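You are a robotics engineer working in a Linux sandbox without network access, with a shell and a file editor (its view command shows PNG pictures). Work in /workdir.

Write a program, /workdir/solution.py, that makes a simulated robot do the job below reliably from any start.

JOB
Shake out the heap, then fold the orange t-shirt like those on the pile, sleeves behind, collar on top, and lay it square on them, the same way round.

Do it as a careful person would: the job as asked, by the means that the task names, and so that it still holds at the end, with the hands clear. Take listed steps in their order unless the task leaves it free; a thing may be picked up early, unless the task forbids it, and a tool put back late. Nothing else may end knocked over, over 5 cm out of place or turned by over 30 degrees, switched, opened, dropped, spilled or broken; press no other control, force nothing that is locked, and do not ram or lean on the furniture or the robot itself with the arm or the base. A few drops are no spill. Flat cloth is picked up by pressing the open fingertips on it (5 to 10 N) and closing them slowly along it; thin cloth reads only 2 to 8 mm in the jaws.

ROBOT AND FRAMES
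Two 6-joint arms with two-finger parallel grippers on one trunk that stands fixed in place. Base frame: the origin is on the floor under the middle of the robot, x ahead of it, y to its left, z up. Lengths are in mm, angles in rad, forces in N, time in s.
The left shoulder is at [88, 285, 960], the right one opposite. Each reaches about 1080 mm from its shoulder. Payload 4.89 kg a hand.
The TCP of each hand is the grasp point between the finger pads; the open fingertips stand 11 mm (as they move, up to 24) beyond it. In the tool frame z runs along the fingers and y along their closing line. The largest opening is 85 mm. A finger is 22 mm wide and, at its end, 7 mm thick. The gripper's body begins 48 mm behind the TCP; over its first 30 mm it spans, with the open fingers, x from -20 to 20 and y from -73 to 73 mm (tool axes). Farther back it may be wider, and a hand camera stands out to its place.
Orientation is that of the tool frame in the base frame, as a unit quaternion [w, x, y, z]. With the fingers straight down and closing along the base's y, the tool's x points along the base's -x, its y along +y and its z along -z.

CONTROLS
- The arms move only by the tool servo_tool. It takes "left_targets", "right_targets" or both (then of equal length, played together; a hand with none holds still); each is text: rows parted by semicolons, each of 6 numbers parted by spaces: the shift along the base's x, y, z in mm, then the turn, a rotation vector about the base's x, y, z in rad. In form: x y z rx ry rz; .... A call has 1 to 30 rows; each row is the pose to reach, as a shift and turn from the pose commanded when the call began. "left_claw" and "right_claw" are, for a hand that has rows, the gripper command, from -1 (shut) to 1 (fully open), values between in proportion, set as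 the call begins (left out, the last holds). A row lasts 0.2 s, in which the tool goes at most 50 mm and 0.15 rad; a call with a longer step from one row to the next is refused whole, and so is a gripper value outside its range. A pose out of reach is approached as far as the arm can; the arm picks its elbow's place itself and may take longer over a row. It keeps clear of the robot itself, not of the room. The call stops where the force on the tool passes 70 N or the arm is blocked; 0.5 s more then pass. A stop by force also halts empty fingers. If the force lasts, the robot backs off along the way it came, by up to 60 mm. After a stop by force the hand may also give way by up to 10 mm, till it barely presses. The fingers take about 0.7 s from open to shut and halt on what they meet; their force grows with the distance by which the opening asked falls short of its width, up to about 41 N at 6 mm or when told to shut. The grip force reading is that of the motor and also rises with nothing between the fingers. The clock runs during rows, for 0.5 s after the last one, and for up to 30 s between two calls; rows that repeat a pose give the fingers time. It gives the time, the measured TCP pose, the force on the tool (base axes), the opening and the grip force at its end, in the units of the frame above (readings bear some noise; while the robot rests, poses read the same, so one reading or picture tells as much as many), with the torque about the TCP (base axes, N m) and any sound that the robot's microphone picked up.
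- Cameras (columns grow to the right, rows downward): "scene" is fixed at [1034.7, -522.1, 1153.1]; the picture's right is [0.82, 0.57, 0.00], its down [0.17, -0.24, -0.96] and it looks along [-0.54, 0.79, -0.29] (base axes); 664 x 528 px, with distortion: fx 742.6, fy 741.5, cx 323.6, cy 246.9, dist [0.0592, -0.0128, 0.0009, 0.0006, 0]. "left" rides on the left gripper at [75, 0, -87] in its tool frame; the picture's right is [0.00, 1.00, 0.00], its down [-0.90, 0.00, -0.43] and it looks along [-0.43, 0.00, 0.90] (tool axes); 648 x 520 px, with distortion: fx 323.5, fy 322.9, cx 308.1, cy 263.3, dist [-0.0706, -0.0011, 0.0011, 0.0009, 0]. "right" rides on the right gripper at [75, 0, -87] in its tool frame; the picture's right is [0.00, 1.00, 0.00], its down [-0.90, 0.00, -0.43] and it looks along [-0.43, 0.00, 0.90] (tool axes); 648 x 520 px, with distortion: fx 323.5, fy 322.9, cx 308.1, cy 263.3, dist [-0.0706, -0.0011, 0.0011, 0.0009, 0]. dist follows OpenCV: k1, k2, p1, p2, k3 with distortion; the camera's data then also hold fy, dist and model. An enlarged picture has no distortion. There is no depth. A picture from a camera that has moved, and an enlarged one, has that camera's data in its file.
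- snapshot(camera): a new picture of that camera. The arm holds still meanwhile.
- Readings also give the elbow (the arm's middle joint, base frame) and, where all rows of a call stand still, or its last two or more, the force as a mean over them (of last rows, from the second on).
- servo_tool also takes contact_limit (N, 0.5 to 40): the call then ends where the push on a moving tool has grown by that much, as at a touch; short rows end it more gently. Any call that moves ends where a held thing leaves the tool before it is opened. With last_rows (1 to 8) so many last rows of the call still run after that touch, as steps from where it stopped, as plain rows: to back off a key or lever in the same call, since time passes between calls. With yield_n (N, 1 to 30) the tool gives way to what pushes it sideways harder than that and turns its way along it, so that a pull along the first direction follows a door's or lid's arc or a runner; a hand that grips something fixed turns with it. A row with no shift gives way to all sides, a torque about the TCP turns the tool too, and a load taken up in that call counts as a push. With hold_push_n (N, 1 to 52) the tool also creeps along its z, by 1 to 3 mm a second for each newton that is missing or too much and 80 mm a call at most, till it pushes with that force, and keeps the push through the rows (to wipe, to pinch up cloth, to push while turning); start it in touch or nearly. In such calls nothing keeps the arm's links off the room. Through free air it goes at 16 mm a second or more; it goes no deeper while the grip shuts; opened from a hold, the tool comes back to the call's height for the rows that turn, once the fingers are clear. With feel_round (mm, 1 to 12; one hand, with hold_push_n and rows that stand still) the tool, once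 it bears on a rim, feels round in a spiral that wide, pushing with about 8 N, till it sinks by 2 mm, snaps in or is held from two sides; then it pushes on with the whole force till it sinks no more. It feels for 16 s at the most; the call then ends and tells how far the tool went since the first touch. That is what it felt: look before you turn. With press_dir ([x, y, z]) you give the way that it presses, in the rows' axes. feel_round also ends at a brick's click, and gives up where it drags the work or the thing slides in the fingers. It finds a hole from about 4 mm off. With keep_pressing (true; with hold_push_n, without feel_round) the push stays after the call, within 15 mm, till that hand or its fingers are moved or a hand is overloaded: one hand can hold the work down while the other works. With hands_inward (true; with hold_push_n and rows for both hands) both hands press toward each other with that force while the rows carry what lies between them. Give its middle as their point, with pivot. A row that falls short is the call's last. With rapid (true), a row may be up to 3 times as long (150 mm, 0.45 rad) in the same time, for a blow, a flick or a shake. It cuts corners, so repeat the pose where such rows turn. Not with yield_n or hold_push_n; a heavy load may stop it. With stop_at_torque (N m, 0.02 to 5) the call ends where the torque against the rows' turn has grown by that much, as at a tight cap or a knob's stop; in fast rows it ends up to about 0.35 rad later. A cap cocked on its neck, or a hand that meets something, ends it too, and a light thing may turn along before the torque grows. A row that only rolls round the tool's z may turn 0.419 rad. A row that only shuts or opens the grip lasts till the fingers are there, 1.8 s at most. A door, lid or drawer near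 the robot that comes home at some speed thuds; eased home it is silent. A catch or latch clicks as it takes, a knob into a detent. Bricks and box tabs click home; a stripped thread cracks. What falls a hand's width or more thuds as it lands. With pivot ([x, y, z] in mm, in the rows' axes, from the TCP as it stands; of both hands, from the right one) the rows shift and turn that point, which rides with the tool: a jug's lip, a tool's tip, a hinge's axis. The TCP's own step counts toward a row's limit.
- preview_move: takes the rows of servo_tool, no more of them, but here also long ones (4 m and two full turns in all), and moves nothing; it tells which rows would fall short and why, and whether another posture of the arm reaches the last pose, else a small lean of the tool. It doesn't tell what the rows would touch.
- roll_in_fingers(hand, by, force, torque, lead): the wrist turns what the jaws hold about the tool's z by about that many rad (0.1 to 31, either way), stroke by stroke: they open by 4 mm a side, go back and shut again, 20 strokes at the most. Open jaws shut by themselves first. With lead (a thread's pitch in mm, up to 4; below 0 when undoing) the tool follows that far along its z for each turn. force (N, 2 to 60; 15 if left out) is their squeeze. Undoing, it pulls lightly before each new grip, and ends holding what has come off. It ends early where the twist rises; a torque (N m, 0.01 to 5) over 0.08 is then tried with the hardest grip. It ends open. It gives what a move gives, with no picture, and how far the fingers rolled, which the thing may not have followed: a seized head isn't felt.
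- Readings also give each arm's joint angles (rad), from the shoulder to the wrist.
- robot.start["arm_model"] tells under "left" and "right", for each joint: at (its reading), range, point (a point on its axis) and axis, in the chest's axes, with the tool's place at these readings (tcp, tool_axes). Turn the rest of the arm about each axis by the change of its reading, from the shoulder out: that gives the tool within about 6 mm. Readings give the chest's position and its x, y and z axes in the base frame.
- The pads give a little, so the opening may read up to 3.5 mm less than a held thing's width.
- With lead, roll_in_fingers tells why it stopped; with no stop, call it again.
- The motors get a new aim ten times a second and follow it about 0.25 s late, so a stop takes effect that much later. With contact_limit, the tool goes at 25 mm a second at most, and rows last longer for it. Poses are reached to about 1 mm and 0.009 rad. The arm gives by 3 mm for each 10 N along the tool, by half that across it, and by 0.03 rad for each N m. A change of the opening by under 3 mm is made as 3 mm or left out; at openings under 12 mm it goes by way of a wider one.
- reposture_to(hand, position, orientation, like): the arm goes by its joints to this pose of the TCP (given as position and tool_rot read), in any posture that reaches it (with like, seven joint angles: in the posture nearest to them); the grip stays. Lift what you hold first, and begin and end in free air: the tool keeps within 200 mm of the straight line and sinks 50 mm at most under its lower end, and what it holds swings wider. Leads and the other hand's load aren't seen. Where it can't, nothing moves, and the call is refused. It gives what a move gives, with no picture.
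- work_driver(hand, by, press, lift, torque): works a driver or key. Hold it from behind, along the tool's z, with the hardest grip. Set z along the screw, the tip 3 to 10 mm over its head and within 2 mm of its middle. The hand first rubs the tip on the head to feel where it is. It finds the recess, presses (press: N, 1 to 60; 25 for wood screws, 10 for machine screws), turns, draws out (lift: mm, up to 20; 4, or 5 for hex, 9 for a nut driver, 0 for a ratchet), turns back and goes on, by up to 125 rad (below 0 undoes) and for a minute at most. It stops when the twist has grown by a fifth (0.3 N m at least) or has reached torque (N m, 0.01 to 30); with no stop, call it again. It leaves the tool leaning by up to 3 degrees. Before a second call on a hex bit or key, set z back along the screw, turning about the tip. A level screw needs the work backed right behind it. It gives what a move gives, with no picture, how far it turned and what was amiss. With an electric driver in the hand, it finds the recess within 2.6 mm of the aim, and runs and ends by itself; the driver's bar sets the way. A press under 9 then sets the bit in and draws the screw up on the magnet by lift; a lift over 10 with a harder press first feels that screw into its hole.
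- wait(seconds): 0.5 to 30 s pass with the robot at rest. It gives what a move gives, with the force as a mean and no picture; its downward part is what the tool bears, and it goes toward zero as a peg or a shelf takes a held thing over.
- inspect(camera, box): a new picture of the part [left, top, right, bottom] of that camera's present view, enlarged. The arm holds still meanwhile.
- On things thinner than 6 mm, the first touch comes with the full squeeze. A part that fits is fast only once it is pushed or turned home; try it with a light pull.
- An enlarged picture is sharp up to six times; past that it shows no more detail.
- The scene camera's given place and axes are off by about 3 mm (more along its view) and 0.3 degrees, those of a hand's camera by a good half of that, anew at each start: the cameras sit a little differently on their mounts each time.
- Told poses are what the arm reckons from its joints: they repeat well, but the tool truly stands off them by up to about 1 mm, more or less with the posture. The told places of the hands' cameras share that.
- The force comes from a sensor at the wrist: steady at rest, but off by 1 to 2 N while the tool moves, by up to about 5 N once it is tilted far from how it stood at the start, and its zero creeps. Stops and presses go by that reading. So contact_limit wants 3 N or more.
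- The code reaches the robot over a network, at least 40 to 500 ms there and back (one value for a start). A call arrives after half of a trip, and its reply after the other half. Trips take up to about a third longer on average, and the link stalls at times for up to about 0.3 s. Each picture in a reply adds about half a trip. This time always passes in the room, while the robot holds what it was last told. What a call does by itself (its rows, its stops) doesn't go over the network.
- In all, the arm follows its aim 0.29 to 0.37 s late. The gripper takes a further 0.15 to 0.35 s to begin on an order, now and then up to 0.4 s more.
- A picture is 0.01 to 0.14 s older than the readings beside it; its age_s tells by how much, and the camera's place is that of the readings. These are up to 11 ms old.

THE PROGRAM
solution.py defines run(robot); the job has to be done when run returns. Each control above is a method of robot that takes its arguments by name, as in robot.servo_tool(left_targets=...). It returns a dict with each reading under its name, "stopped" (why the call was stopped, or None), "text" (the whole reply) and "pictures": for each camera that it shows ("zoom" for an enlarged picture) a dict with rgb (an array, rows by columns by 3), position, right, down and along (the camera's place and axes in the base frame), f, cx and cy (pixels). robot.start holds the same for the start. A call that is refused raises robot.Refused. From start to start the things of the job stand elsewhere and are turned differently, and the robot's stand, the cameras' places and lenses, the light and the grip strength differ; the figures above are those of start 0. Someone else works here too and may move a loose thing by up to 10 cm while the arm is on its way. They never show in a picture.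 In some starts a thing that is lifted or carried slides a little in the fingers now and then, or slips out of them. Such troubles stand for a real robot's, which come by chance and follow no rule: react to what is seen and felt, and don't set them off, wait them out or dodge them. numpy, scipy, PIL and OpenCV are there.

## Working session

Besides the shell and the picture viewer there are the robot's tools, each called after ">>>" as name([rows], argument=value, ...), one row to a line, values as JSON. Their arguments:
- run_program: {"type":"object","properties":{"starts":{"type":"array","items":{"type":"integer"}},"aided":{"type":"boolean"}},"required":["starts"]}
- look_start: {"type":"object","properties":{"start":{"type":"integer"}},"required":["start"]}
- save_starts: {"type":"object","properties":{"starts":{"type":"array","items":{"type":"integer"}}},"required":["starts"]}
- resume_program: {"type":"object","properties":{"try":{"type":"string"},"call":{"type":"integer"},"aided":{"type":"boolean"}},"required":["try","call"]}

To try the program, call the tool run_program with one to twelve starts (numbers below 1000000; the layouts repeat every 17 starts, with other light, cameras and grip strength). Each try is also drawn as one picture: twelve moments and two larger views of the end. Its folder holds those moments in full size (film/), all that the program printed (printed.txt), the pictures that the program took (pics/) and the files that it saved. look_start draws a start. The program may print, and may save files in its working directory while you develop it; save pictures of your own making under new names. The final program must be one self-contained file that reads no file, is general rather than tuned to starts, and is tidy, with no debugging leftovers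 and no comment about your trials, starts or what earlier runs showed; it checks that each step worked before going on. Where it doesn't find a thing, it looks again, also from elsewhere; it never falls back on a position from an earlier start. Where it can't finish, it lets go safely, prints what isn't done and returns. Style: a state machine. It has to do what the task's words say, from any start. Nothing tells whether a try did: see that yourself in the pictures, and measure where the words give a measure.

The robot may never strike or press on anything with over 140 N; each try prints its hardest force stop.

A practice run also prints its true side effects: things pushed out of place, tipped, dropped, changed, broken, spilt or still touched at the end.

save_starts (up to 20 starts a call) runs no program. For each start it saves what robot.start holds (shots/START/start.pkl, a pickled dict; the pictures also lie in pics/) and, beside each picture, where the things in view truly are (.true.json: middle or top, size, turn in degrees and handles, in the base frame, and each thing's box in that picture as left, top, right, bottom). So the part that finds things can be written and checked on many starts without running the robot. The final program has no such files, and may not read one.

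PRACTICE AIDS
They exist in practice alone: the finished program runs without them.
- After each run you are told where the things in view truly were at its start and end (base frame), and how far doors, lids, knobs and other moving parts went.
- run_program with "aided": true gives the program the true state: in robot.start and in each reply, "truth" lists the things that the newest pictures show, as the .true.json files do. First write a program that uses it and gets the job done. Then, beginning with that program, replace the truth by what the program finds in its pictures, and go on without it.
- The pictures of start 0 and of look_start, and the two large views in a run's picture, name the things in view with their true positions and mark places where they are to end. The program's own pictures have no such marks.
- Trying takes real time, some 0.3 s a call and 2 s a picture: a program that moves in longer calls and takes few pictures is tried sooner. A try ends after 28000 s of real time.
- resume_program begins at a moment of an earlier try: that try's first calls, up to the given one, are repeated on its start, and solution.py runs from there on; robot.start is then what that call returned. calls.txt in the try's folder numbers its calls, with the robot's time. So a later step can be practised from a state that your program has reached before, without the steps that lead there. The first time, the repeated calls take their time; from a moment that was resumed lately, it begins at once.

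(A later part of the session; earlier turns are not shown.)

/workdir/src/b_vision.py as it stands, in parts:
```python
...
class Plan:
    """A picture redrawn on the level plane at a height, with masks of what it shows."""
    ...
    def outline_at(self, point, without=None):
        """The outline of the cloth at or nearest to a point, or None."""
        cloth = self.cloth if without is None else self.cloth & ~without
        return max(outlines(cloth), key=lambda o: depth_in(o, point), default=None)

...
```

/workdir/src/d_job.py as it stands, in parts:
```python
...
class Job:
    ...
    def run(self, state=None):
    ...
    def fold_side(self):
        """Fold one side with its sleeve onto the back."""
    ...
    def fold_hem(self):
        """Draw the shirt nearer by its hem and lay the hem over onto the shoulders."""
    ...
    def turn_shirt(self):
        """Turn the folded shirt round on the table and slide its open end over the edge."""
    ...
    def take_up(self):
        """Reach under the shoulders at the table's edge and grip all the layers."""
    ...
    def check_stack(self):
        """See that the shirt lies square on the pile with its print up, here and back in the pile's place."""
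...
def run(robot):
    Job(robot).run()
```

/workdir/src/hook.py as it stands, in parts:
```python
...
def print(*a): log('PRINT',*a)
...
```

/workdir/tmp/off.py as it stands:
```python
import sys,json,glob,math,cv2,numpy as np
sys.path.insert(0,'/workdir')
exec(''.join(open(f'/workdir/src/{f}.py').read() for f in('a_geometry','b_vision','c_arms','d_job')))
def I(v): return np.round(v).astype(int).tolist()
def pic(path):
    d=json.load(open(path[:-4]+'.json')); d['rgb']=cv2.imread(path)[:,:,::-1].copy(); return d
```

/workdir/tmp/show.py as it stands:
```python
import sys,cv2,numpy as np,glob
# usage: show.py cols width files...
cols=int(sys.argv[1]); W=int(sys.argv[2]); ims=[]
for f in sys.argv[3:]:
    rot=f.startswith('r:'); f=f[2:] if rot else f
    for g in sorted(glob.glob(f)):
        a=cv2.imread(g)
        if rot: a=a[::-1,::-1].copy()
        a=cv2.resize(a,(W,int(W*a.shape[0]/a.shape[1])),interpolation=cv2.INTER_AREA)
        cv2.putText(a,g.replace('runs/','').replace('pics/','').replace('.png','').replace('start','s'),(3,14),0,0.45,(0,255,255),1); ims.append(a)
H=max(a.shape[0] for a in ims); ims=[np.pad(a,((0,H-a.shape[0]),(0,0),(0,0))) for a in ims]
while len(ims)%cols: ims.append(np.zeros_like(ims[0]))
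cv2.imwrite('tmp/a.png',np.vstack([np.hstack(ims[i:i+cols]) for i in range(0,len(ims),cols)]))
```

```bash
cd /workdir; for d in runs/029_*; do echo "### $d"; grep -v '^[0-9]' $d/log.txt | sed 's/(after call \([0-9]*\)).*/\1/; s/^== //' | tr '\n' '|' | tr -s ' ' | sed 's/|[a-z_]* [0-9]*| box [^|]*|/&/g' | cut -c1-1500; echo; done; python3 - <<'E'
import glob,subprocess
fs=[sorted(glob.glob(d+'/v*.png'))[-1] for d in sorted(glob.glob('runs/029_*'))]
subprocess.run(['python3','tmp/show.py','4','450']+fs)
E
```

```text
### runs/029_start34
survey 0| fit m0.88 c0.99 o0 a2 [983, 377]| fit m0.68 c0.99 o2032 a2 [987, 388]|measure 3| fit m0.91 c0.98 o0 a2 [984, 379]| box [872, 376] [220, 179] a2.5 out3| fit m0.90 c0.98 o0 a2 [983, 379]| box [871, 375] [222, 180] a2.5 out2|find_end 15|pick_up 17|shake_out 21|draw_out 25|judge 35| fit m0.54 c0.75 o400 a177 [481, 21]|pick_up 37|shake_out 41|draw_out 45|judge 56| fit m0.59 c0.68 o4 a-43 [823, -151]|spread 58|judge 67| fit m0.83 c0.97 o448 a-2 [1059, -27]|fold_side 69| fit m0.82 c0.97 o488 a-2 [1058, -27]|fold_side 76| fit m0.81 c0.96 o180 a-4 [1055, -32]|fold_hem 83| fit m0.86 c0.97 o0 a-2 [1051, -26]|turn_shirt 91| box [761, -19] [212, 184] a-1.2 out3|fetch_pile 99| fit m0.90 c0.98 o0 a2 [984, 379]| box [871, 375] [222, 180] a2.7 out4|fetch_pile 106| fit m0.90 c0.98 o0 a2 [860, 153]| box [748, 148] [221, 179] a3.2 out5|take_up 108| box [633, -111] [208, 182] a-179.2 out4|stack 114|check_stack 118| box [759, 144] [231, 189] a7.1 out3|PRINT print at -57.066353930361004 -0.7485995138504443|return_pile 120|check_stack 125| box [868, 372] [230, 188] a8.1 out4|PRINT print at -55.45952426869483 0.43854869877290714|PRINT Done: the shirt lies folded on the pile.|

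### runs/029_start35
survey 0| fit m0.84 c0.99 o308 a1 [954, 564]| fit m0.62 c0.92 o4004 a173 [726, 556]|measure 3| fit m0.90 c0.97 o0 a0 [953, 564]| box [840, 564] [217, 176] a0.5 out4| fit m0.90 c0.97 o0 a0 [953, 564]| box [840, 564] [217, 176] a0.6 out4|find_end 15|pick_up 17|shake_out 21|draw_out 25|judge 35| fit m0.53 c0.86 o408 a179 [495, 20]|pick_up 37|shake_out 41|draw_out 45|judge 56| fit m0.53 c0.68 o272 a-42 [824, -139]|spread 58|judge 67| fit m0.78 c0.97 o548 a-3 [1055, -18]|fold_side 69| fit m0.78 c0.97 o612 a-2 [1055, -16]|fold_side 76|PRINT fold_side: the right hand fell short of its pose|recover 77|stop at recover|

### runs/029_start36
survey 0| fit m0.90 c0.98 o0 a17 [912, 462]| fit m0.65 c0.99 o1044 a16 [916, 458]|measure 3| fit m0.91 c0.98 o0 a17 [912, 468]| box [806, 435] [220, 178] a18.0 out4| fit m0.91 c0.98 o0 a17 [912, 469]| box [805, 435] [220, 178] a18.0 out3|find_end 15|pick_up 17|shake_out 21|draw_out 25|judge 35| fit m0.57 c0.77 o0 a-177 [499, -5]|pick_up 37|shake_out 41|draw_out 45|judge 56| fit m0.51 c0.67 o644 a-42 [822, -120]|spread 58|judge 67| fit m0.81 c0.98 o472 a0 [1055, 10]|fold_side 69| fit m0.80 c0.97 o780 a0 [1053, 8]|fold_side 76| fit m0.74 c0.95 o48 a0 [1053, 4]|fold_hem 83| fit m0.90 c0.98 o0 a0 [1048, 3]|turn_shirt 91| box [767, 3] [216, 189] a-1.1 out3|fetch_pile 99| fit m0.91 c0.98 o0 a17 [912, 469]| box [805, 435] [220, 178] a18.0 out3|fetch_pile 106| fit m0.91 c0.98 o0 a18 [852, 203]| box [746, 168] [220, 178] a18.4 out3|take_up 108| box [645, -98] [208, 191] a-173.6 out3|take_up 115| box [639, -91] [208, 192] a-178.7 out3|stack 121|check_stack 125| box [754, 172] [227, 196] a21.3 out2|PRINT print at -49.263820074030434 -11.511398478470339|return_pile 127|check_stack 132| box [805, 433] [227, 195] a20.8 out3|PRINT print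 at -47.878034266429296 -11.041507688755411|PRINT Done: the shirt lies folded on the pile.|

### runs/029_start38
survey 0| fit m0.87 c0.98 o16 a25 [999, 530]| fit m0.62 c1.00 o1420 a26 [1001, 533]|measure 3| fit m0.91 c0.98 o0 a25 [998, 533]| box [896, 485] [219, 178] a25.5 out3| fit m0.91 c0.98 o0 a25 [998, 533]| box [897, 486] [221, 179] a25.8 out4|find_end 15|pick_up 17|shake_out 21|draw_out 25|judge 35| fit m0.54 c0.78 o160 a-177 [490, -3]|pick_up 37|shake_out 41|draw_out 45|judge 56| fit m0.46 c0.62 o40 a-41 [810, -108]|spread 58|judge 67| fit m0.73 c0.96 o728 a-2 [1059, -16]|spread 69|judge 78| fit m0.77 c0.97 o272 a0 [1057, 7]|spread 80|judge 89| fit m0.74 c0.97 o1104 a-2 [1058, -17]|pick_up 91|shake_out 95|draw_out 99|judge 110| fit m0.46 c0.68 o0 a-31 [841, -166]|spread 112|judge 121| fit m0.82 c0.98 o1056 a-2 [1057, -9]|fold_side 123| fit m0.81 c0.98 o1016 a-2 [1057, -9]|fold_side 130| fit m0.74 c0.95 o148 a-4 [1054, -17]|fold_hem 137| fit m0.93 c0.98 o0 a-2 [1050, -13]|turn_shirt 145| box [767, -4] [218, 182] a-2.3 out4|fetch_pile 153| fit m0.90 c0.98 o0 a25 [998, 533]| box [897, 486] [221, 179] a25.7 out4|fetch_pile 160| fit m0.91 c0.98 o0 a25 [851, 215]| box [750, 167] [222, 179] a26.0 out4|take_up 162| box [649, -92] [203, 183] a-179.7 out3|stack 168|check_stack 172| box [759, 173] [234, 190] a27.9 out3|PRINT print at -46.15367469197074 -14.67369535782524|return_pile 174|check_stack 179| box [896, 485] [233, 187] a27.6 out3|PRINT print at -44.733106436943814 -13.268464050469928|PRINT Done: the shirt lies folded on the pile.|

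### runs/029_start41
survey 0| fit m0.70 c0.99 o1632 a-29 [955, 522]| fit m0.66 c0.95 o2568 a53 [934, 648]|measure 3| fit m0.91 c0.98 o0 a-31 [948, 512]| box [853, 572] [221, 179] a-31.8 out4| fit m0.90 c0.98 o0 a-31 [948, 512]| box [853, 572] [222, 179] a-31.8 out4|find_end 15|pick_up 17|shake_out 21|draw_out 25|judge 35| fit m0.56 c0.76 o516 a176 [533, 25]|pick_up 37|shake_out 41|draw_out 45|judge 56| fit m0.51 c0.67 o688 a-42 [880, -128]|spread 58|judge 67| fit m0.77 c0.98 o1232 a-1 [1108, 3]|fold_side 69| fit m0.77 c0.98 o1432 a-2 [1106, 1]|fold_side 76| text stops so far: 1|PRINT fold_side: stopped in row 2 (left hand): the arm was blocked (arm near the other arm); the commanded pose is now the measured one|recover 77|stop at recover|

### runs/029_start42
survey 0| fit m0.88 c0.99 o0 a9 [1002, 381]| fit m0.75 c0.98 o960 a10 [995, 382]|measure 3| fit m0.91 c0.98 o0 a9 [1000, 383]| box [889, 365] [219, 178] a9.8 out4| fit m0.91 c0.98 o0 a9 [999, 383]| box [888, 365] [219, 178] a9.8 out3|find_end 15|pick_up 17|shake_out 21|draw_out 25|judge 36| fit m0.21 c0.33 o2248 a128 [392, 87]|find_end 38|pick_up 40|shake_out 44|draw_out 48|judge 58| fit m0.38 c0.56 o616 a-41 [804, -175]|find_end 60|pick_up 62|shake_out 66|draw_out 70|judge 80| fit m0.45 c0.57 o352 a44 [788, 132]|spread 82|judge 91| fit m0.58 c0.87 o0 a-9 [1089, -101]|pick_up 93|shake_out 97|draw_out 101|judge 112| fit m0.44 c0.63 o12 a-26 [848, -201]|spread 114|judge 123| fit m0.77 c0.96 o232 a-1 [1056, -37]|fold_side 125| fit m0.77 c0.96 o232 a-1 [1056, -37]|fold_side 132| fit m0.69 c0.93 o0 a-1 [1053, -46]|fold_hem 139| fit m0.88 c0.98 o0 a0 [1046, -47]|turn_shirt 147| box [774, -39] [229, 185] a-0.5 out4|fetch_pile 155| fit m0.91 c0.98 o0 a9 [999, 383]| box [888, 365] [219, 178] a10.0 out3|fetch_pile 162| fit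 m0.91 c0.98 o0 a10 [855, 135]| box [745, 116] [220, 178] a10.1 out4|take_up 164| box [661, -142] [210, 187] a-178.0 out1|take_up 171| box [654, -136] [204, 188] a179.9 out2|stack 177|check_stack 181| box [754, 116] [226, 189] a12.1 out5|PRINT print at -48.25112863129038 -8.896976696154217|return_pile 183|check_stack 188| box [889, 364] [227, 187] a11.4 out7|PRINT print at -46.367807535642235 -8.179421115859133|PRINT Done: the shirt lies folded on the pile.|

### runs/029_start43
survey 0| fit m0.80 c0.99 o524 a4 [902, 556]| fit m0.59 c0.88 o3184 a-1 [900, 529]|measure 3| fit m0.91 c0.98 o0 a2 [900, 549]| box [788, 545] [221, 178] a2.9 out4| fit m0.90 c0.98 o0 a2 [900, 549]| box [788, 545] [220, 178] a2.7 out4|find_end 15|pick_up 17|shake_out 21|draw_out 25|judge 35| fit m0.56 c0.87 o136 a-176 [495, -12]|pick_up 37|shake_out 41|draw_out 45|judge 55| fit m0.50 c0.64 o356 a-33 [839, -135]|spread 57|judge 66| fit m0.80 c0.98 o760 a-1 [1065, 5]|fold_side 68| fit m0.80 c0.98 o740 a-1 [1064, 5]|fold_side 75| fit m0.84 c0.98 o784 a-4 [1060, -3]|fold_hem 82| fit m0.81 c0.93 o0 a-5 [1054, -8]|turn_shirt 90| box [776, 23] [225, 183] a-5.6 out4|fetch_pile 98| fit m0.90 c0.98 o0 a2 [900, 549]| box [788, 545] [221, 178] a2.7 out4|fetch_pile 105| fit m0.90 c0.98 o0 a1 [858, 168]| box [746, 164] [221, 179] a2.2 out4|take_up 107| box [650, -91] [206, 182] a179.0 out4|stack 113|check_stack 117| box [754, 162] [226, 181] a4.7 out9|PRINT print at -51.10369630017086 3.7869811146464074|return_pile 119|check_stack 124| box [788, 546] [225, 180] a4.2 out8|PRINT print at -51.220710574778735 2.7492894269695545|PRINT Done: the shirt lies folded on the pile.|

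### runs/029_start46
survey 0| fit m0.89 c0.99 o0 a-8 [864, 359]|measure 3| fit m0.90 c0.98 o0 a-7 [862, 364]| box [750, 380] [219, 178] a-7.9 out4| fit m0.91 c0.98 o0 a-8 [862, 363]| box [750, 380] [219, 179] a-8.0 out3|find_end 15|pick_up 17|shake_out 21|draw_out 25|judge 35| fit m0.58 c0.84 o524 a178 [480, -8]|pick_up 37|shake_out 41|draw_out 45|judge 56| fit m0.50 c0.66 o0 a-45 [813, -145]|spread 58|judge 67| fit m0.77 c0.97 o740 a-1 [1057, -33]|fold_side 69| fit m0.77 c0.98 o872 a-2 [1058, -34]|fold_side 76| fit m0.71 c0.95 o300 a-3 [1051, -43]|fold_hem 83| fit m0.90 c0.99 o0 a-2 [1048, -41]|turn_shirt 91| box [764, -33] [213, 186] a-3.7 out3|fetch_pile 99| fit m0.91 c0.98 o0 a-8 [862, 364]| box [750, 380] [219, 179] a-8.1 out3|fetch_pile 106| fit m0.91 c0.98 o0 a-8 [856, 122]| box [744, 139] [219, 179] a-8.7 out3|take_up 108| box [638, -119] [203, 187] a-176.8 out4|stack 114|check_stack 118| box [751, 137] [223, 191] a-6.3 out2|PRINT print at -53.6544489455721 -5.853991108270846|return_pile 120|PRINT return_pile: stopped in row 2 (left hand): the held thing left the tool; the commanded pose is now the measured one|recover 125|stop at recover|
```

View /workdir/tmp/a.png

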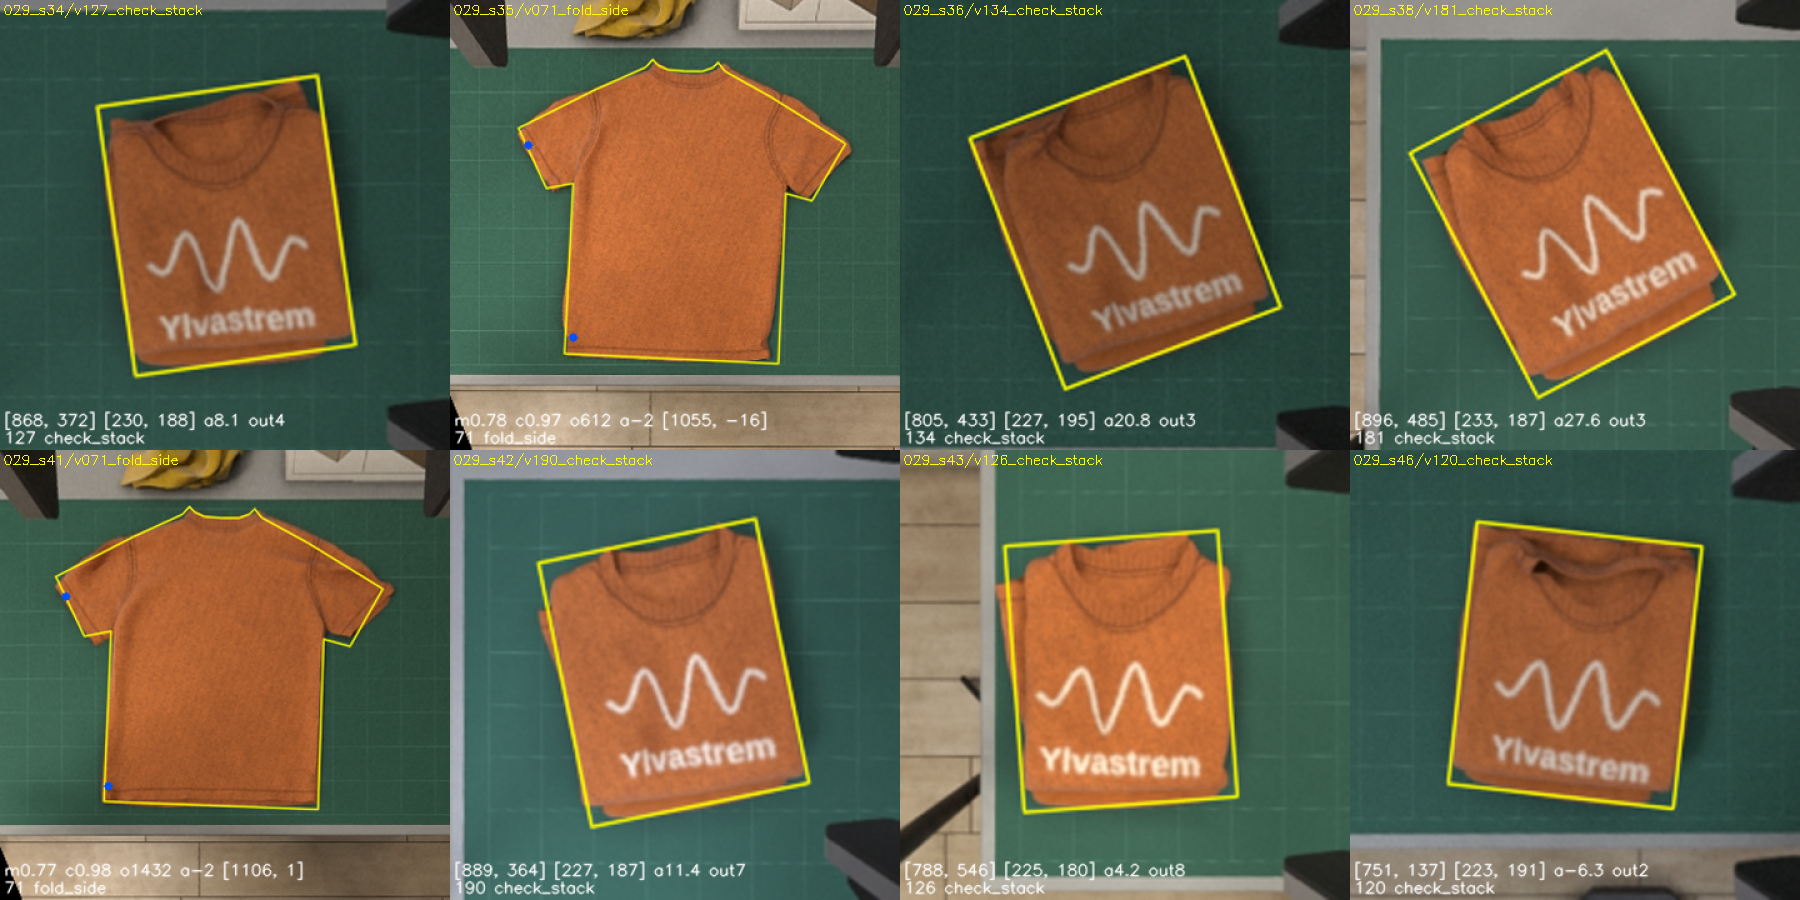

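```bash
cd /workdir && python3 - <<'E'
import glob,subprocess
fs=[]
for s in (36,38,42,43,46):
    d=f'runs/029_start{s}'
    fs+=sorted(glob.glob(d+'/v*fold_side.png'))[-2:]+sorted(glob.glob(d+'/v*fold_hem.png'))[-1:]+sorted(glob.glob(d+'/v*turn_shirt.png'))[-1:]+sorted(glob.glob(d+'/v*take_up.png'))[-1:]+sorted(glob.glob(d+'/v*check_stack.png'))[:1]
subprocess.run(['python3','tmp/show.py','6','330']+fs)
E
for s in 35 41; do tail -12 runs/029_start$s/log.txt | cut -c1-200; done; tail -9 runs/029_start46/log.txt | cut -c1-150; grep -A12 '== measure' runs/029_start46/log.txt | tail -3;  grep -B5 '== find_end' runs/029_start46/log.txt | cut -c1-150
```

```text
70 r759 t179  L[564, 380, 951] y0.00 l0.00 F[0, 0, 0] w85.3 R[645, -20, 1201] y0.00 l0.12 F[1, 1, 1] w85.3
   fit m0.78 c0.97 o612 a-2 [1055, -16]
72 r762 t183  L[923, 215, 760] y-0.04 l0.30 F[0, -1, 1] w26.3 R[642, 148, 760] y-0.05 l0.25 F[0, 0, 1] w25.6
73 r768 t184  L[926, 215, 756] y-0.04 l0.30 F[-2, 0, 7] w26.6 R[643, 149, 758] y-0.05 l0.25 F[0, 0, 5] w25.6
74 r775 t186  L[926, 214, 757] y-0.04 l0.30 F[0, -1, 7] w2.5 R[643, 148, 758] y-0.05 l0.25 F[0, -2, 7] w2.5
75 r794 t191  L[912, -57, 765] y-0.05 l0.30 F[0, 0, 0] w2.2 R[639, 34, 761] y-0.05 l0.25 F[0, 0, 3] w2.5
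76 r806 t194  L[912, -57, 834] y-0.05 l0.30 F[0, 0, 0] w29.9 R[638, 34, 830] y-0.05 l0.25 F[0, 0, 1] w30.2
== fold_side (after call 76) table 730.2 top 771.1 {1: np.float64(86.97112789328514)}
77 r808 t196  L[846, 26, 856] y-0.05 l0.24 F[0, -1, 0] w85.3 R[640, 25, 896] y-0.04 l0.23 F[0, 1, 1] w85.3
PRINT fold_side: the right hand fell short of its pose
== recover (after call 77) table 730.2 top 771.1 {1: np.float64(86.97112789328514)}
stop at recover
   fit m0.77 c0.98 o1432 a-2 [1106, 1]
72 r685 t170  L[967, 231, 760] y-0.04 l0.30 F[0, -1, 0] w25.5 R[693, 168, 761] y-0.04 l0.25 F[-1, 1, 0] w26.3
73 r689 t171  L[970, 231, 757] y-0.04 l0.30 F[-2, 0, 7] w25.9 R[694, 169, 757] y-0.04 l0.25 F[0, 1, 6] w26.3
74 r713 t177  L[970, 230, 758] y-0.04 l0.30 F[0, -2, 8] w1.9 R[694, 169, 757] y-0.04 l0.25 F[1, 1, 7] w2.2
75 r733 t182  L[958, -37, 764] y-0.03 l0.43 F[0, 0, 1] w1.9 R[689, 46, 760] y-0.04 l0.25 F[0, 1, 5] w2.2
76 r744 t185  L[959, -36, 833] y-0.03 l0.43 F[0, -1, 0] w30.0 R[689, 45, 828] y-0.04 l0.25 F[1, 2, 0] w30.3
== fold_side (after call 76) table 729.8 top 771.2 {1: np.float64(88.7457395621899)}
77 r745 t186 (left hand): the arm was blocked (arm near the other arm); the  L[957, -32, 835] y-0.03 l0.43 F[0, 0, 1] w84.7 R[688, 46, 830] y-0.04 l0.25 F[-1, 2, 0] w84.7
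   text stops so far: 1
PRINT fold_side: stopped in row 2 (left hand): the arm was blocked (arm near the other arm); the commanded pose is now the measured one
== recover (after call 77) table 729.8 top 771.2 {1: np.float64(88.7457395621899)}
stop at recover
== return_pile (after call 120) table 729.7 top 770.9 {1: 90.18998616861099, -1: 91.56322504411642}
121 r1090 t279  L[751, 137, 834] y-1.73 l0.01 F[0, 0, 0] w84.8
122 r1099 t282 (left hand): the force on the tool changed by as much as was as L[752, 137, 792] y-1.73 l0.00 F[0, -1, 3] w85.2
123 r1108 t283  L[752, 137, 790] y-1.73 l0.00 F[-1, 0, 6] w85.5
124 r1135 t287  L[752, 384, 789] y-1.73 l0.00 F[0, -5, 8] w86.5
125 r1145 t288 (left hand): the held thing left the tool; the commanded pose i L[750, 386, 855] y-1.73 l0.01 F[0, 0, 0] w84.8
PRINT return_pile: stopped in row 2 (left hand): the held thing left the tool; the commanded pose is now the measured one
== recover (after call 125) table 729.7 top 770.9 {1: 90.18998616861099, -1: 91.56322504411642}
stop at recover
11 r15 t18 (right hand): the force on the tool changed by as much as was a R[654, -225, 740] y-0.00 l0.00 F[0, 0, 2] w85.2
12 r16 t19  R[654, -225, 811] y-0.00 l0.00 F[0, 0, -1] w85.2
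13 r17 t20  R[539, -225, 728] y0.01 l0.01 F[0, 0, 0] w85.2
11 r15 t18 (right hand): the force on the tool changed by as much as was a R[654, -225, 740] y-0.00 l0.00 F[0, 0, 2] w85.2
12 r16 t19  R[654, -225, 811] y-0.00 l0.00 F[0, 0, -1] w85.2
13 r17 t20  R[539, -225, 728] y0.01 l0.01 F[0, 0, 0] w85.2
14 r18 t22 (right hand): the force on the tool changed by as much as was a R[567, -226, 728] y-0.00 l0.00 F[-1, 0, 0] w85.2
15 r18 t24  R[538, -225, 849] y-0.00 l0.00 F[0, 0, 0] w85.2
== find_end (after call 15) table 729.7 top 770.9 
```

View /workdir/tmp/a.png

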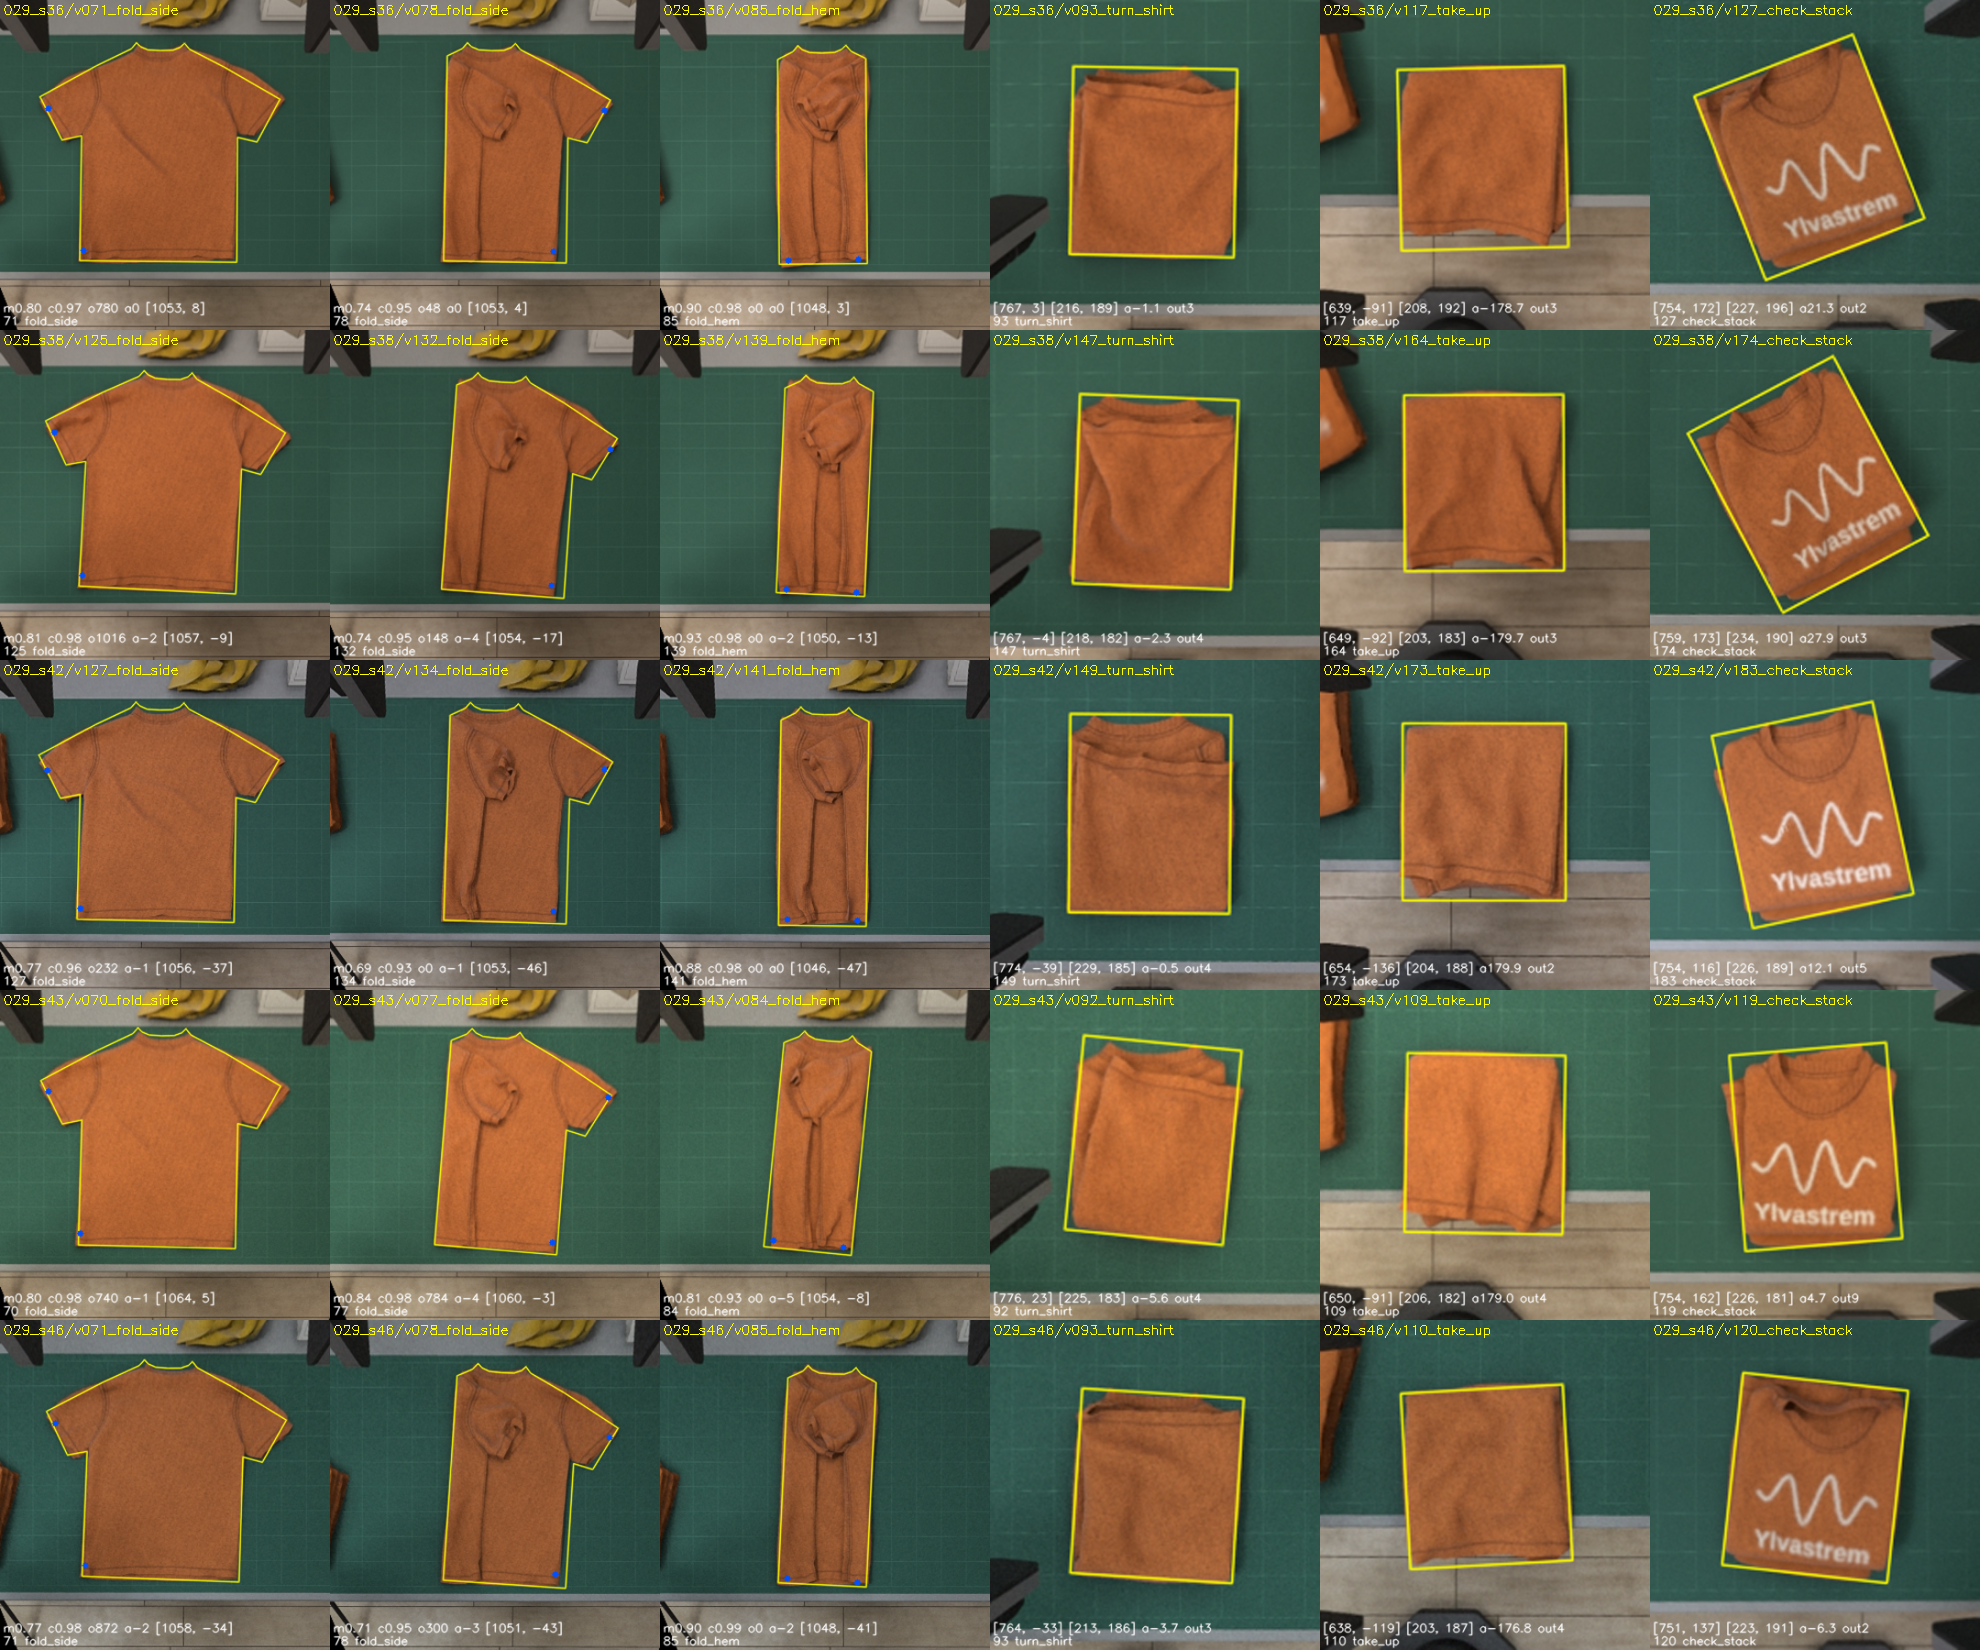

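```bash
cd /workdir && for s in 34 36 38 42 43 46; do echo "## $s"; awk '/== fold_hem/{f=1} /== fetch_pile/{f=0} f' runs/029_start$s/log.txt | cut -c1-130 | sed -n '1p;3p;6,8p;10p;12p'; done; cat > tmp/t2.py <<'E'
exec(open('tmp/off.py').read())
for s in (34,36,38,42,43,46):
    d=f'runs/029_start{s}'
    n=int(sorted(glob.glob(d+'/v*fold_hem.png'))[-1].split('/v')[-1][:3]); m=int(sorted(glob.glob(d+'/v*turn_shirt.png'))[-1].split('/v')[-1][:3])
    for k,h in ((n,734),(m,738)):
        f=glob.glob(d+'/pics/%03d_*.png'%k)[0]; pl=Plan(pic(f),h); o=pl.outline_at((800,0))
        xs=np.linspace(o[:,0].min()+12,o[:,0].max()-25,8)
        print(s,k,' '.join('%d:%d/%d(%.0f)'%(x,(q:=o[abs(o[:,0]-x)<3,1]).max(),q.min(),(q.max()+q.min())/2) for x in xs))
E
python3 tmp/t2.py
```

```text
## 34
== fold_hem (after call 83) table 730.2 top 770.7 {1: 86.34905438275833, -1: np.float64(91.37220409799052)}
   fit m0.86 c0.97 o0 a-2 [1051, -26]
88 r939 t228  L[626, 58, 758] y-1.60 l0.00 F[-1, 1, 8] w5.1 R[621, -82, 758] y1.54 l0.01 F[2, -1, 8] w2.7
89 r949 t230  L[465, 64, 766] y-1.60 l0.00 F[0, 0, 0] w5.1 R[460, -76, 765] y1.54 l0.00 F[1, 0, -1] w2.3
90 r976 t235  L[823, 51, 777] y-1.60 l0.00 F[-1, 0, 1] w5.1 R[819, -88, 777] y1.54 l0.00 F[0, 0, 0] w2.3
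== turn_shirt (after call 91) table 730.2 top 770.7 {1: 86.06377682168392, -1: 89.51194503613247}
   box [761, -19] [212, 184] a-1.2 out3
## 36
== fold_hem (after call 83) table 730.0 top 771.0 {1: 88.70642152794206, -1: np.float64(87.37835800410214)}
   fit m0.90 c0.98 o0 a0 [1048, 3]
88 r887 t229  L[621, 72, 758] y-1.56 l0.00 F[0, -2, 8] w4.0 R[622, -68, 758] y1.58 l0.01 F[1, 0, 6] w2.0
89 r896 t231  L[462, 70, 765] y-1.56 l0.00 F[0, -1, -1] w4.0 R[463, -70, 765] y1.58 l0.00 F[0, 0, 0] w2.0
90 r922 t236  L[824, 73, 777] y-1.56 l0.00 F[0, -1, 0] w4.0 R[826, -66, 777] y1.58 l0.00 F[0, 0, 0] w2.0
== turn_shirt (after call 91) table 730.0 top 771.0 {1: 91.78987358817413, -1: 88.07413689132882}
   box [767, 3] [216, 189] a-1.1 out3
## 38
== fold_hem (after call 137) table 729.9 top 769.2 {1: 88.94039181012141, -1: np.float64(87.89207049296499)}
   fit m0.93 c0.98 o0 a-2 [1050, -13]
142 r1460 t352  L[626, 75, 757] y-1.61 l0.01 F[1, 0, 8] w2.9 R[620, -65, 757] y1.53 l0.01 F[3, -1, 8] w2.4
143 r1469 t354  L[468, 83, 766] y-1.61 l0.00 F[1, 0, 0] w2.9 R[462, -57, 765] y1.53 l0.01 F[0, -1, -1] w2.4
144 r1487 t358  L[828, 67, 776] y-1.62 l0.01 F[0, 0, 1] w2.9 R[822, -73, 777] y1.52 l0.00 F[0, 0, 0] w2.4
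== turn_shirt (after call 145) table 729.9 top 769.2 {1: 88.7188430535295, -1: 87.72767432138575}
   box [767, -4] [218, 182] a-2.3 out4
## 42
== fold_hem (after call 139) table 730.1 top 771.6 {1: 87.36100801442502, -1: np.float64(88.33446533347096)}
   fit m0.88 c0.98 o0 a0 [1046, -47]
144 r1518 t352  L[624, 29, 759] y-1.58 l0.01 F[1, 0, 8] w3.3 R[622, -111, 758] y1.56 l0.01 F[0, 0, 7] w1.5
145 r1527 t354  L[467, 32, 765] y-1.58 l0.01 F[1, 0, 0] w2.9 R[466, -109, 766] y1.56 l0.01 F[0, 0, 0] w1.5
146 r1542 t359  L[823, 25, 777] y-1.58 l0.00 F[0, 0, 0] w2.9 R[821, -113, 776] y1.56 l0.00 F[0, 0, 1] w1.5
== turn_shirt (after call 147) table 730.1 top 771.6 {1: 90.40412674107841, -1: 89.99908190184154}
   box [774, -39] [229, 185] a-0.5 out4
## 43
== fold_hem (after call 82) table 730.2 top 770.8 {1: 87.18711825394698, -1: np.float64(88.79212596585555)}
   fit m0.81 c0.93 o0 a-5 [1054, -8]
87 r890 t226  L[642, 102, 757] y-1.67 l0.01 F[0, -1, 7] w4.7 R[627, -36, 758] y1.47 l0.01 F[0, 0, 8] w3.1
88 r904 t228  L[480, 118, 766] y-1.66 l0.00 F[1, 0, 0] w4.7 R[467, -22, 765] y1.48 l0.01 F[0, 0, 0] w3.1
89 r932 t233  L[827, 83, 777] y-1.67 l0.00 F[-1, 0, 0] w4.7 R[814, -55, 777] y1.48 l0.00 F[0, -1, 0] w3.1
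== turn_shirt (after call 90) table 730.2 top 770.8 {1: 83.59039841803313, -1: 84.92986246907118}
   box [776, 23] [225, 183] a-5.6 out4
## 46
== fold_hem (after call 83) table 729.7 top 770.9 {1: 87.45037189732427, -1: np.float64(89.14633453074082)}
   fit m0.90 c0.99 o0 a-2 [1048, -41]
88 r799 t202  L[625, 48, 759] y-1.61 l0.01 F[1, 0, 8] w4.4 R[618, -92, 758] y1.52 l0.01 F[1, 0, 7] w2.0
89 r809 t204  L[470, 56, 765] y-1.61 l0.01 F[1, 0, -1] w3.6 R[462, -84, 765] y1.52 l0.00 F[1, 0, 0] w2.0
90 r838 t208  L[831, 39, 777] y-1.61 l0.01 F[0, 0, 0] w3.6 R[825, -102, 777] y1.52 l0.00 F[0, 0, 0] w2.0
== turn_shirt (after call 91) table 729.7 top 770.9 {1: 90.18998616861099, -1: 91.56322504411642}
   box [764, -33] [213, 186] a-3.7 out3Traceback (most recent call last):
  File "/workdir/tmp/t2.py", line 6, in <module>
    f=glob.glob(d+'/pics/%03d_*.png'%k)[0]; pl=Plan(pic(f),h); o=pl.outline_at((800,0))
      ~~~~~~~~~~~~~~~~~~~~~~~~~~~~~~~~~^^^
IndexError: list index out of range
```

```bash
cd /workdir && ls runs/029_start36/pics | tr '\n' ' '; sed -i "s|f=glob.glob(d+'/pics/%03d_\*.png'%k)\[0\]|f=min(glob.glob(d+'/pics/*.png'),key=lambda f:abs(int(f.split('/')[-1][:3])-k))|" tmp/t2.py; python3 tmp/t2.py
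```

```text
000_left.json 000_left.png 000_right.json 000_right.png 000_scene.json 000_scene.png 002_left.json 002_left.png 003_right.json 003_right.png 006_left.json 006_left.png 011_left.json 011_left.png 022_left.json 022_left.png 036_zoom.json 036_zoom.png 050_zoom.json 050_zoom.png 064_zoom.json 064_zoom.png 078_zoom.json 078_zoom.png 092_zoom.json 092_zoom.png 095_zoom.json 095_zoom.png 104_zoom.json 104_zoom.png 112_zoom.json 112_zoom.png 122_right.json 122_right.png 132_left.json 132_left.png 140_left.json 140_left.png 142_right.json 142_right.png 150_right.json 150_right.png 161_left.json 161_left.png 169_left.json 169_left.png 34 85 630:148/-164(-8) 686:144/-168(-12) 742:140/-168(-14) 798:136/-170(-17) 854:134/-174(-20) 910:196/-264(-34) 966:204/-234(-15) 1023:80/-128(-24)
34 93 630:146/-162(-8) 685:144/-166(-11) 741:138/-168(-15) 796:134/-170(-18) 852:132/-172(-20) 907:194/-262(-34) 963:200/-230(-15) 1019:80/-128(-24)
36 85 626:170/-140(15) 682:168/-142(13) 739:164/-142(11) 796:162/-144(9) 852:164/-144(10) 909:234/-220(7) 966:220/-214(3) 1023:90/-110(-10)
36 93 626:168/-138(15) 682:166/-140(13) 738:162/-140(11) 794:160/-142(9) 850:162/-144(9) 906:232/-218(7) 962:218/-214(2) 1019:92/-110(-9)
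38 139 560:136/22(79) 601:140/-278(-69) 642:120/-302(-91) 683:100/-280(-90) 725:80/-252(-86) 766:98/-230(-66) 807:100/-212(-56) 849:102/-136(-17)
38 147 560:136/20(78) 601:138/-270(-66) 642:118/-300(-91) 683:98/-276(-89) 724:80/-250(-85) 765:96/-228(-66) 806:100/-210(-55) 847:102/-136(-17)
42 141 564:76/-26(25) 603:78/-122(-22) 643:62/-344(-141) 683:46/-332(-143) 723:32/-312(-140) 763:60/-284(-112) 803:66/-254(-94) 843:70/-178(-54)
42 149 564:76/-26(25) 603:76/-124(-24) 643:60/-342(-141) 682:46/-330(-142) 722:32/-310(-139) 761:58/-282(-112) 801:66/-254(-94) 841:70/-178(-54)
43 84 636:176/-136(20) 692:172/-144(14) 748:170/-146(12) 804:164/-148(8) 860:166/-152(7) 916:228/-236(-4) 972:232/-216(8) 1029:90/-94(-2)
43 92 636:176/-136(20) 691:170/-142(14) 747:168/-146(11) 802:164/-148(8) 858:164/-150(7) 913:226/-234(-4) 969:230/-214(8) 1025:92/-96(-2)
46 85 630:140/-170(-15) 685:138/-174(-18) 741:132/-176(-22) 797:130/-180(-25) 853:126/-184(-29) 909:188/-272(-42) 965:192/-250(-29) 1021:80/-150(-35)
46 93 630:140/-170(-15) 685:136/-174(-19) 740:132/-176(-22) 795:128/-178(-25) 851:124/-182(-29) 906:186/-268(-41) 961:192/-250(-29) 1017:82/-152(-35)
```

```bash
cd /workdir && cat > tmp/t2.py <<'E'
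exec(open('tmp/off.py').read())
for s in (34,36,38,42,43,46):
    d=f'runs/029_start{s}'; fs=sorted(glob.glob(d+'/pics/*.png')); i=max(k for k,f in enumerate(fs) if 'zoom' in f)
    for f,h in ((fs[i],736),(fs[i+1],740)):
        pl=Plan(pic(f),h); o=pl.outline_at((800,0))
        xs=np.linspace(o[:,0].min()+12,o[:,0].max()-28,8)
        print(s,' '.join('%d:%d/%d(%.0f)'%(x,(q:=o[abs(o[:,0]-x)<3,1]).max(),q.min(),(q.max()+q.min())/2) for x in xs))
E
python3 tmp/t2.py; python3 - <<'E'
import glob,subprocess
fs=[]
for s in (36,42,43,46):
    p=sorted(glob.glob(f'runs/029_start{s}/pics/*.png')); i=max(k for k,f in enumerate(p) if 'zoom' in f); fs+=[p[i+1],p[-1]]
subprocess.run(['python3','tmp/show.py','4','500']+fs)
E
```

```text
34 622:66/-102(-18) 678:70/-104(-17) 734:70/-102(-16) 790:70/-102(-16) 847:70/-106(-18) 903:66/-112(-23) 959:62/-118(-28) 1016:54/-112(-29)
34 664:78/-100(-11) 689:76/-110(-17) 714:76/-110(-17) 740:76/-112(-18) 765:74/-114(-20) 791:74/-114(-20) 816:72/-110(-19) 842:70/-108(-19)
36 616:82/-84(-1) 672:86/-88(-1) 729:92/-86(3) 786:94/-84(5) 843:94/-84(5) 900:94/-86(4) 957:92/-92(0) 1014:84/-86(-1)
36 666:100/-82(9) 692:98/-90(4) 718:98/-90(4) 744:100/-94(3) 770:100/-94(3) 796:100/-94(3) 822:98/-96(1) 848:90/-96(-3)
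38 626:86/-82(2) 682:90/-86(2) 738:90/-86(2) 794:90/-88(1) 851:86/-90(-2) 907:80/-94(-7) 963:76/-100(-12) 1020:72/-94(-11)
38 666:92/-92(0) 692:92/-94(-1) 718:90/-94(-2) 744:90/-96(-3) 771:90/-96(-3) 797:88/-96(-4) 823:88/-96(-4) 850:84/-94(-5)
42 620:44/-132(-44) 676:48/-134(-43) 732:48/-132(-42) 788:48/-132(-42) 844:46/-134(-44) 900:44/-134(-45) 956:42/-140(-49) 1012:40/-140(-50)
42 670:56/-130(-37) 697:54/-130(-38) 724:54/-132(-39) 752:56/-136(-40) 779:56/-136(-40) 807:54/-134(-40) 834:54/-136(-41) 862:52/-124(-36)
43 632:104/-56(24) 688:102/-60(21) 744:102/-64(19) 800:100/-68(16) 856:96/-74(11) 912:90/-78(6) 968:86/-86(0) 1024:78/-92(-7)
43 668:82/-56(13) 695:116/-60(28) 722:116/-66(25) 750:116/-68(24) 777:116/-70(23) 805:116/-74(21) 832:112/-80(16) 860:110/-60(25)
46 622:66/-114(-24) 678:68/-118(-25) 735:64/-118(-27) 791:60/-118(-29) 848:58/-122(-32) 904:56/-126(-35) 961:52/-132(-40) 1018:42/-124(-41)
46 664:58/-118(-30) 690:62/-122(-30) 716:64/-126(-31) 742:64/-128(-32) 768:62/-130(-34) 794:60/-130(-35) 820:56/-132(-38) 846:58/-130(-36)
```

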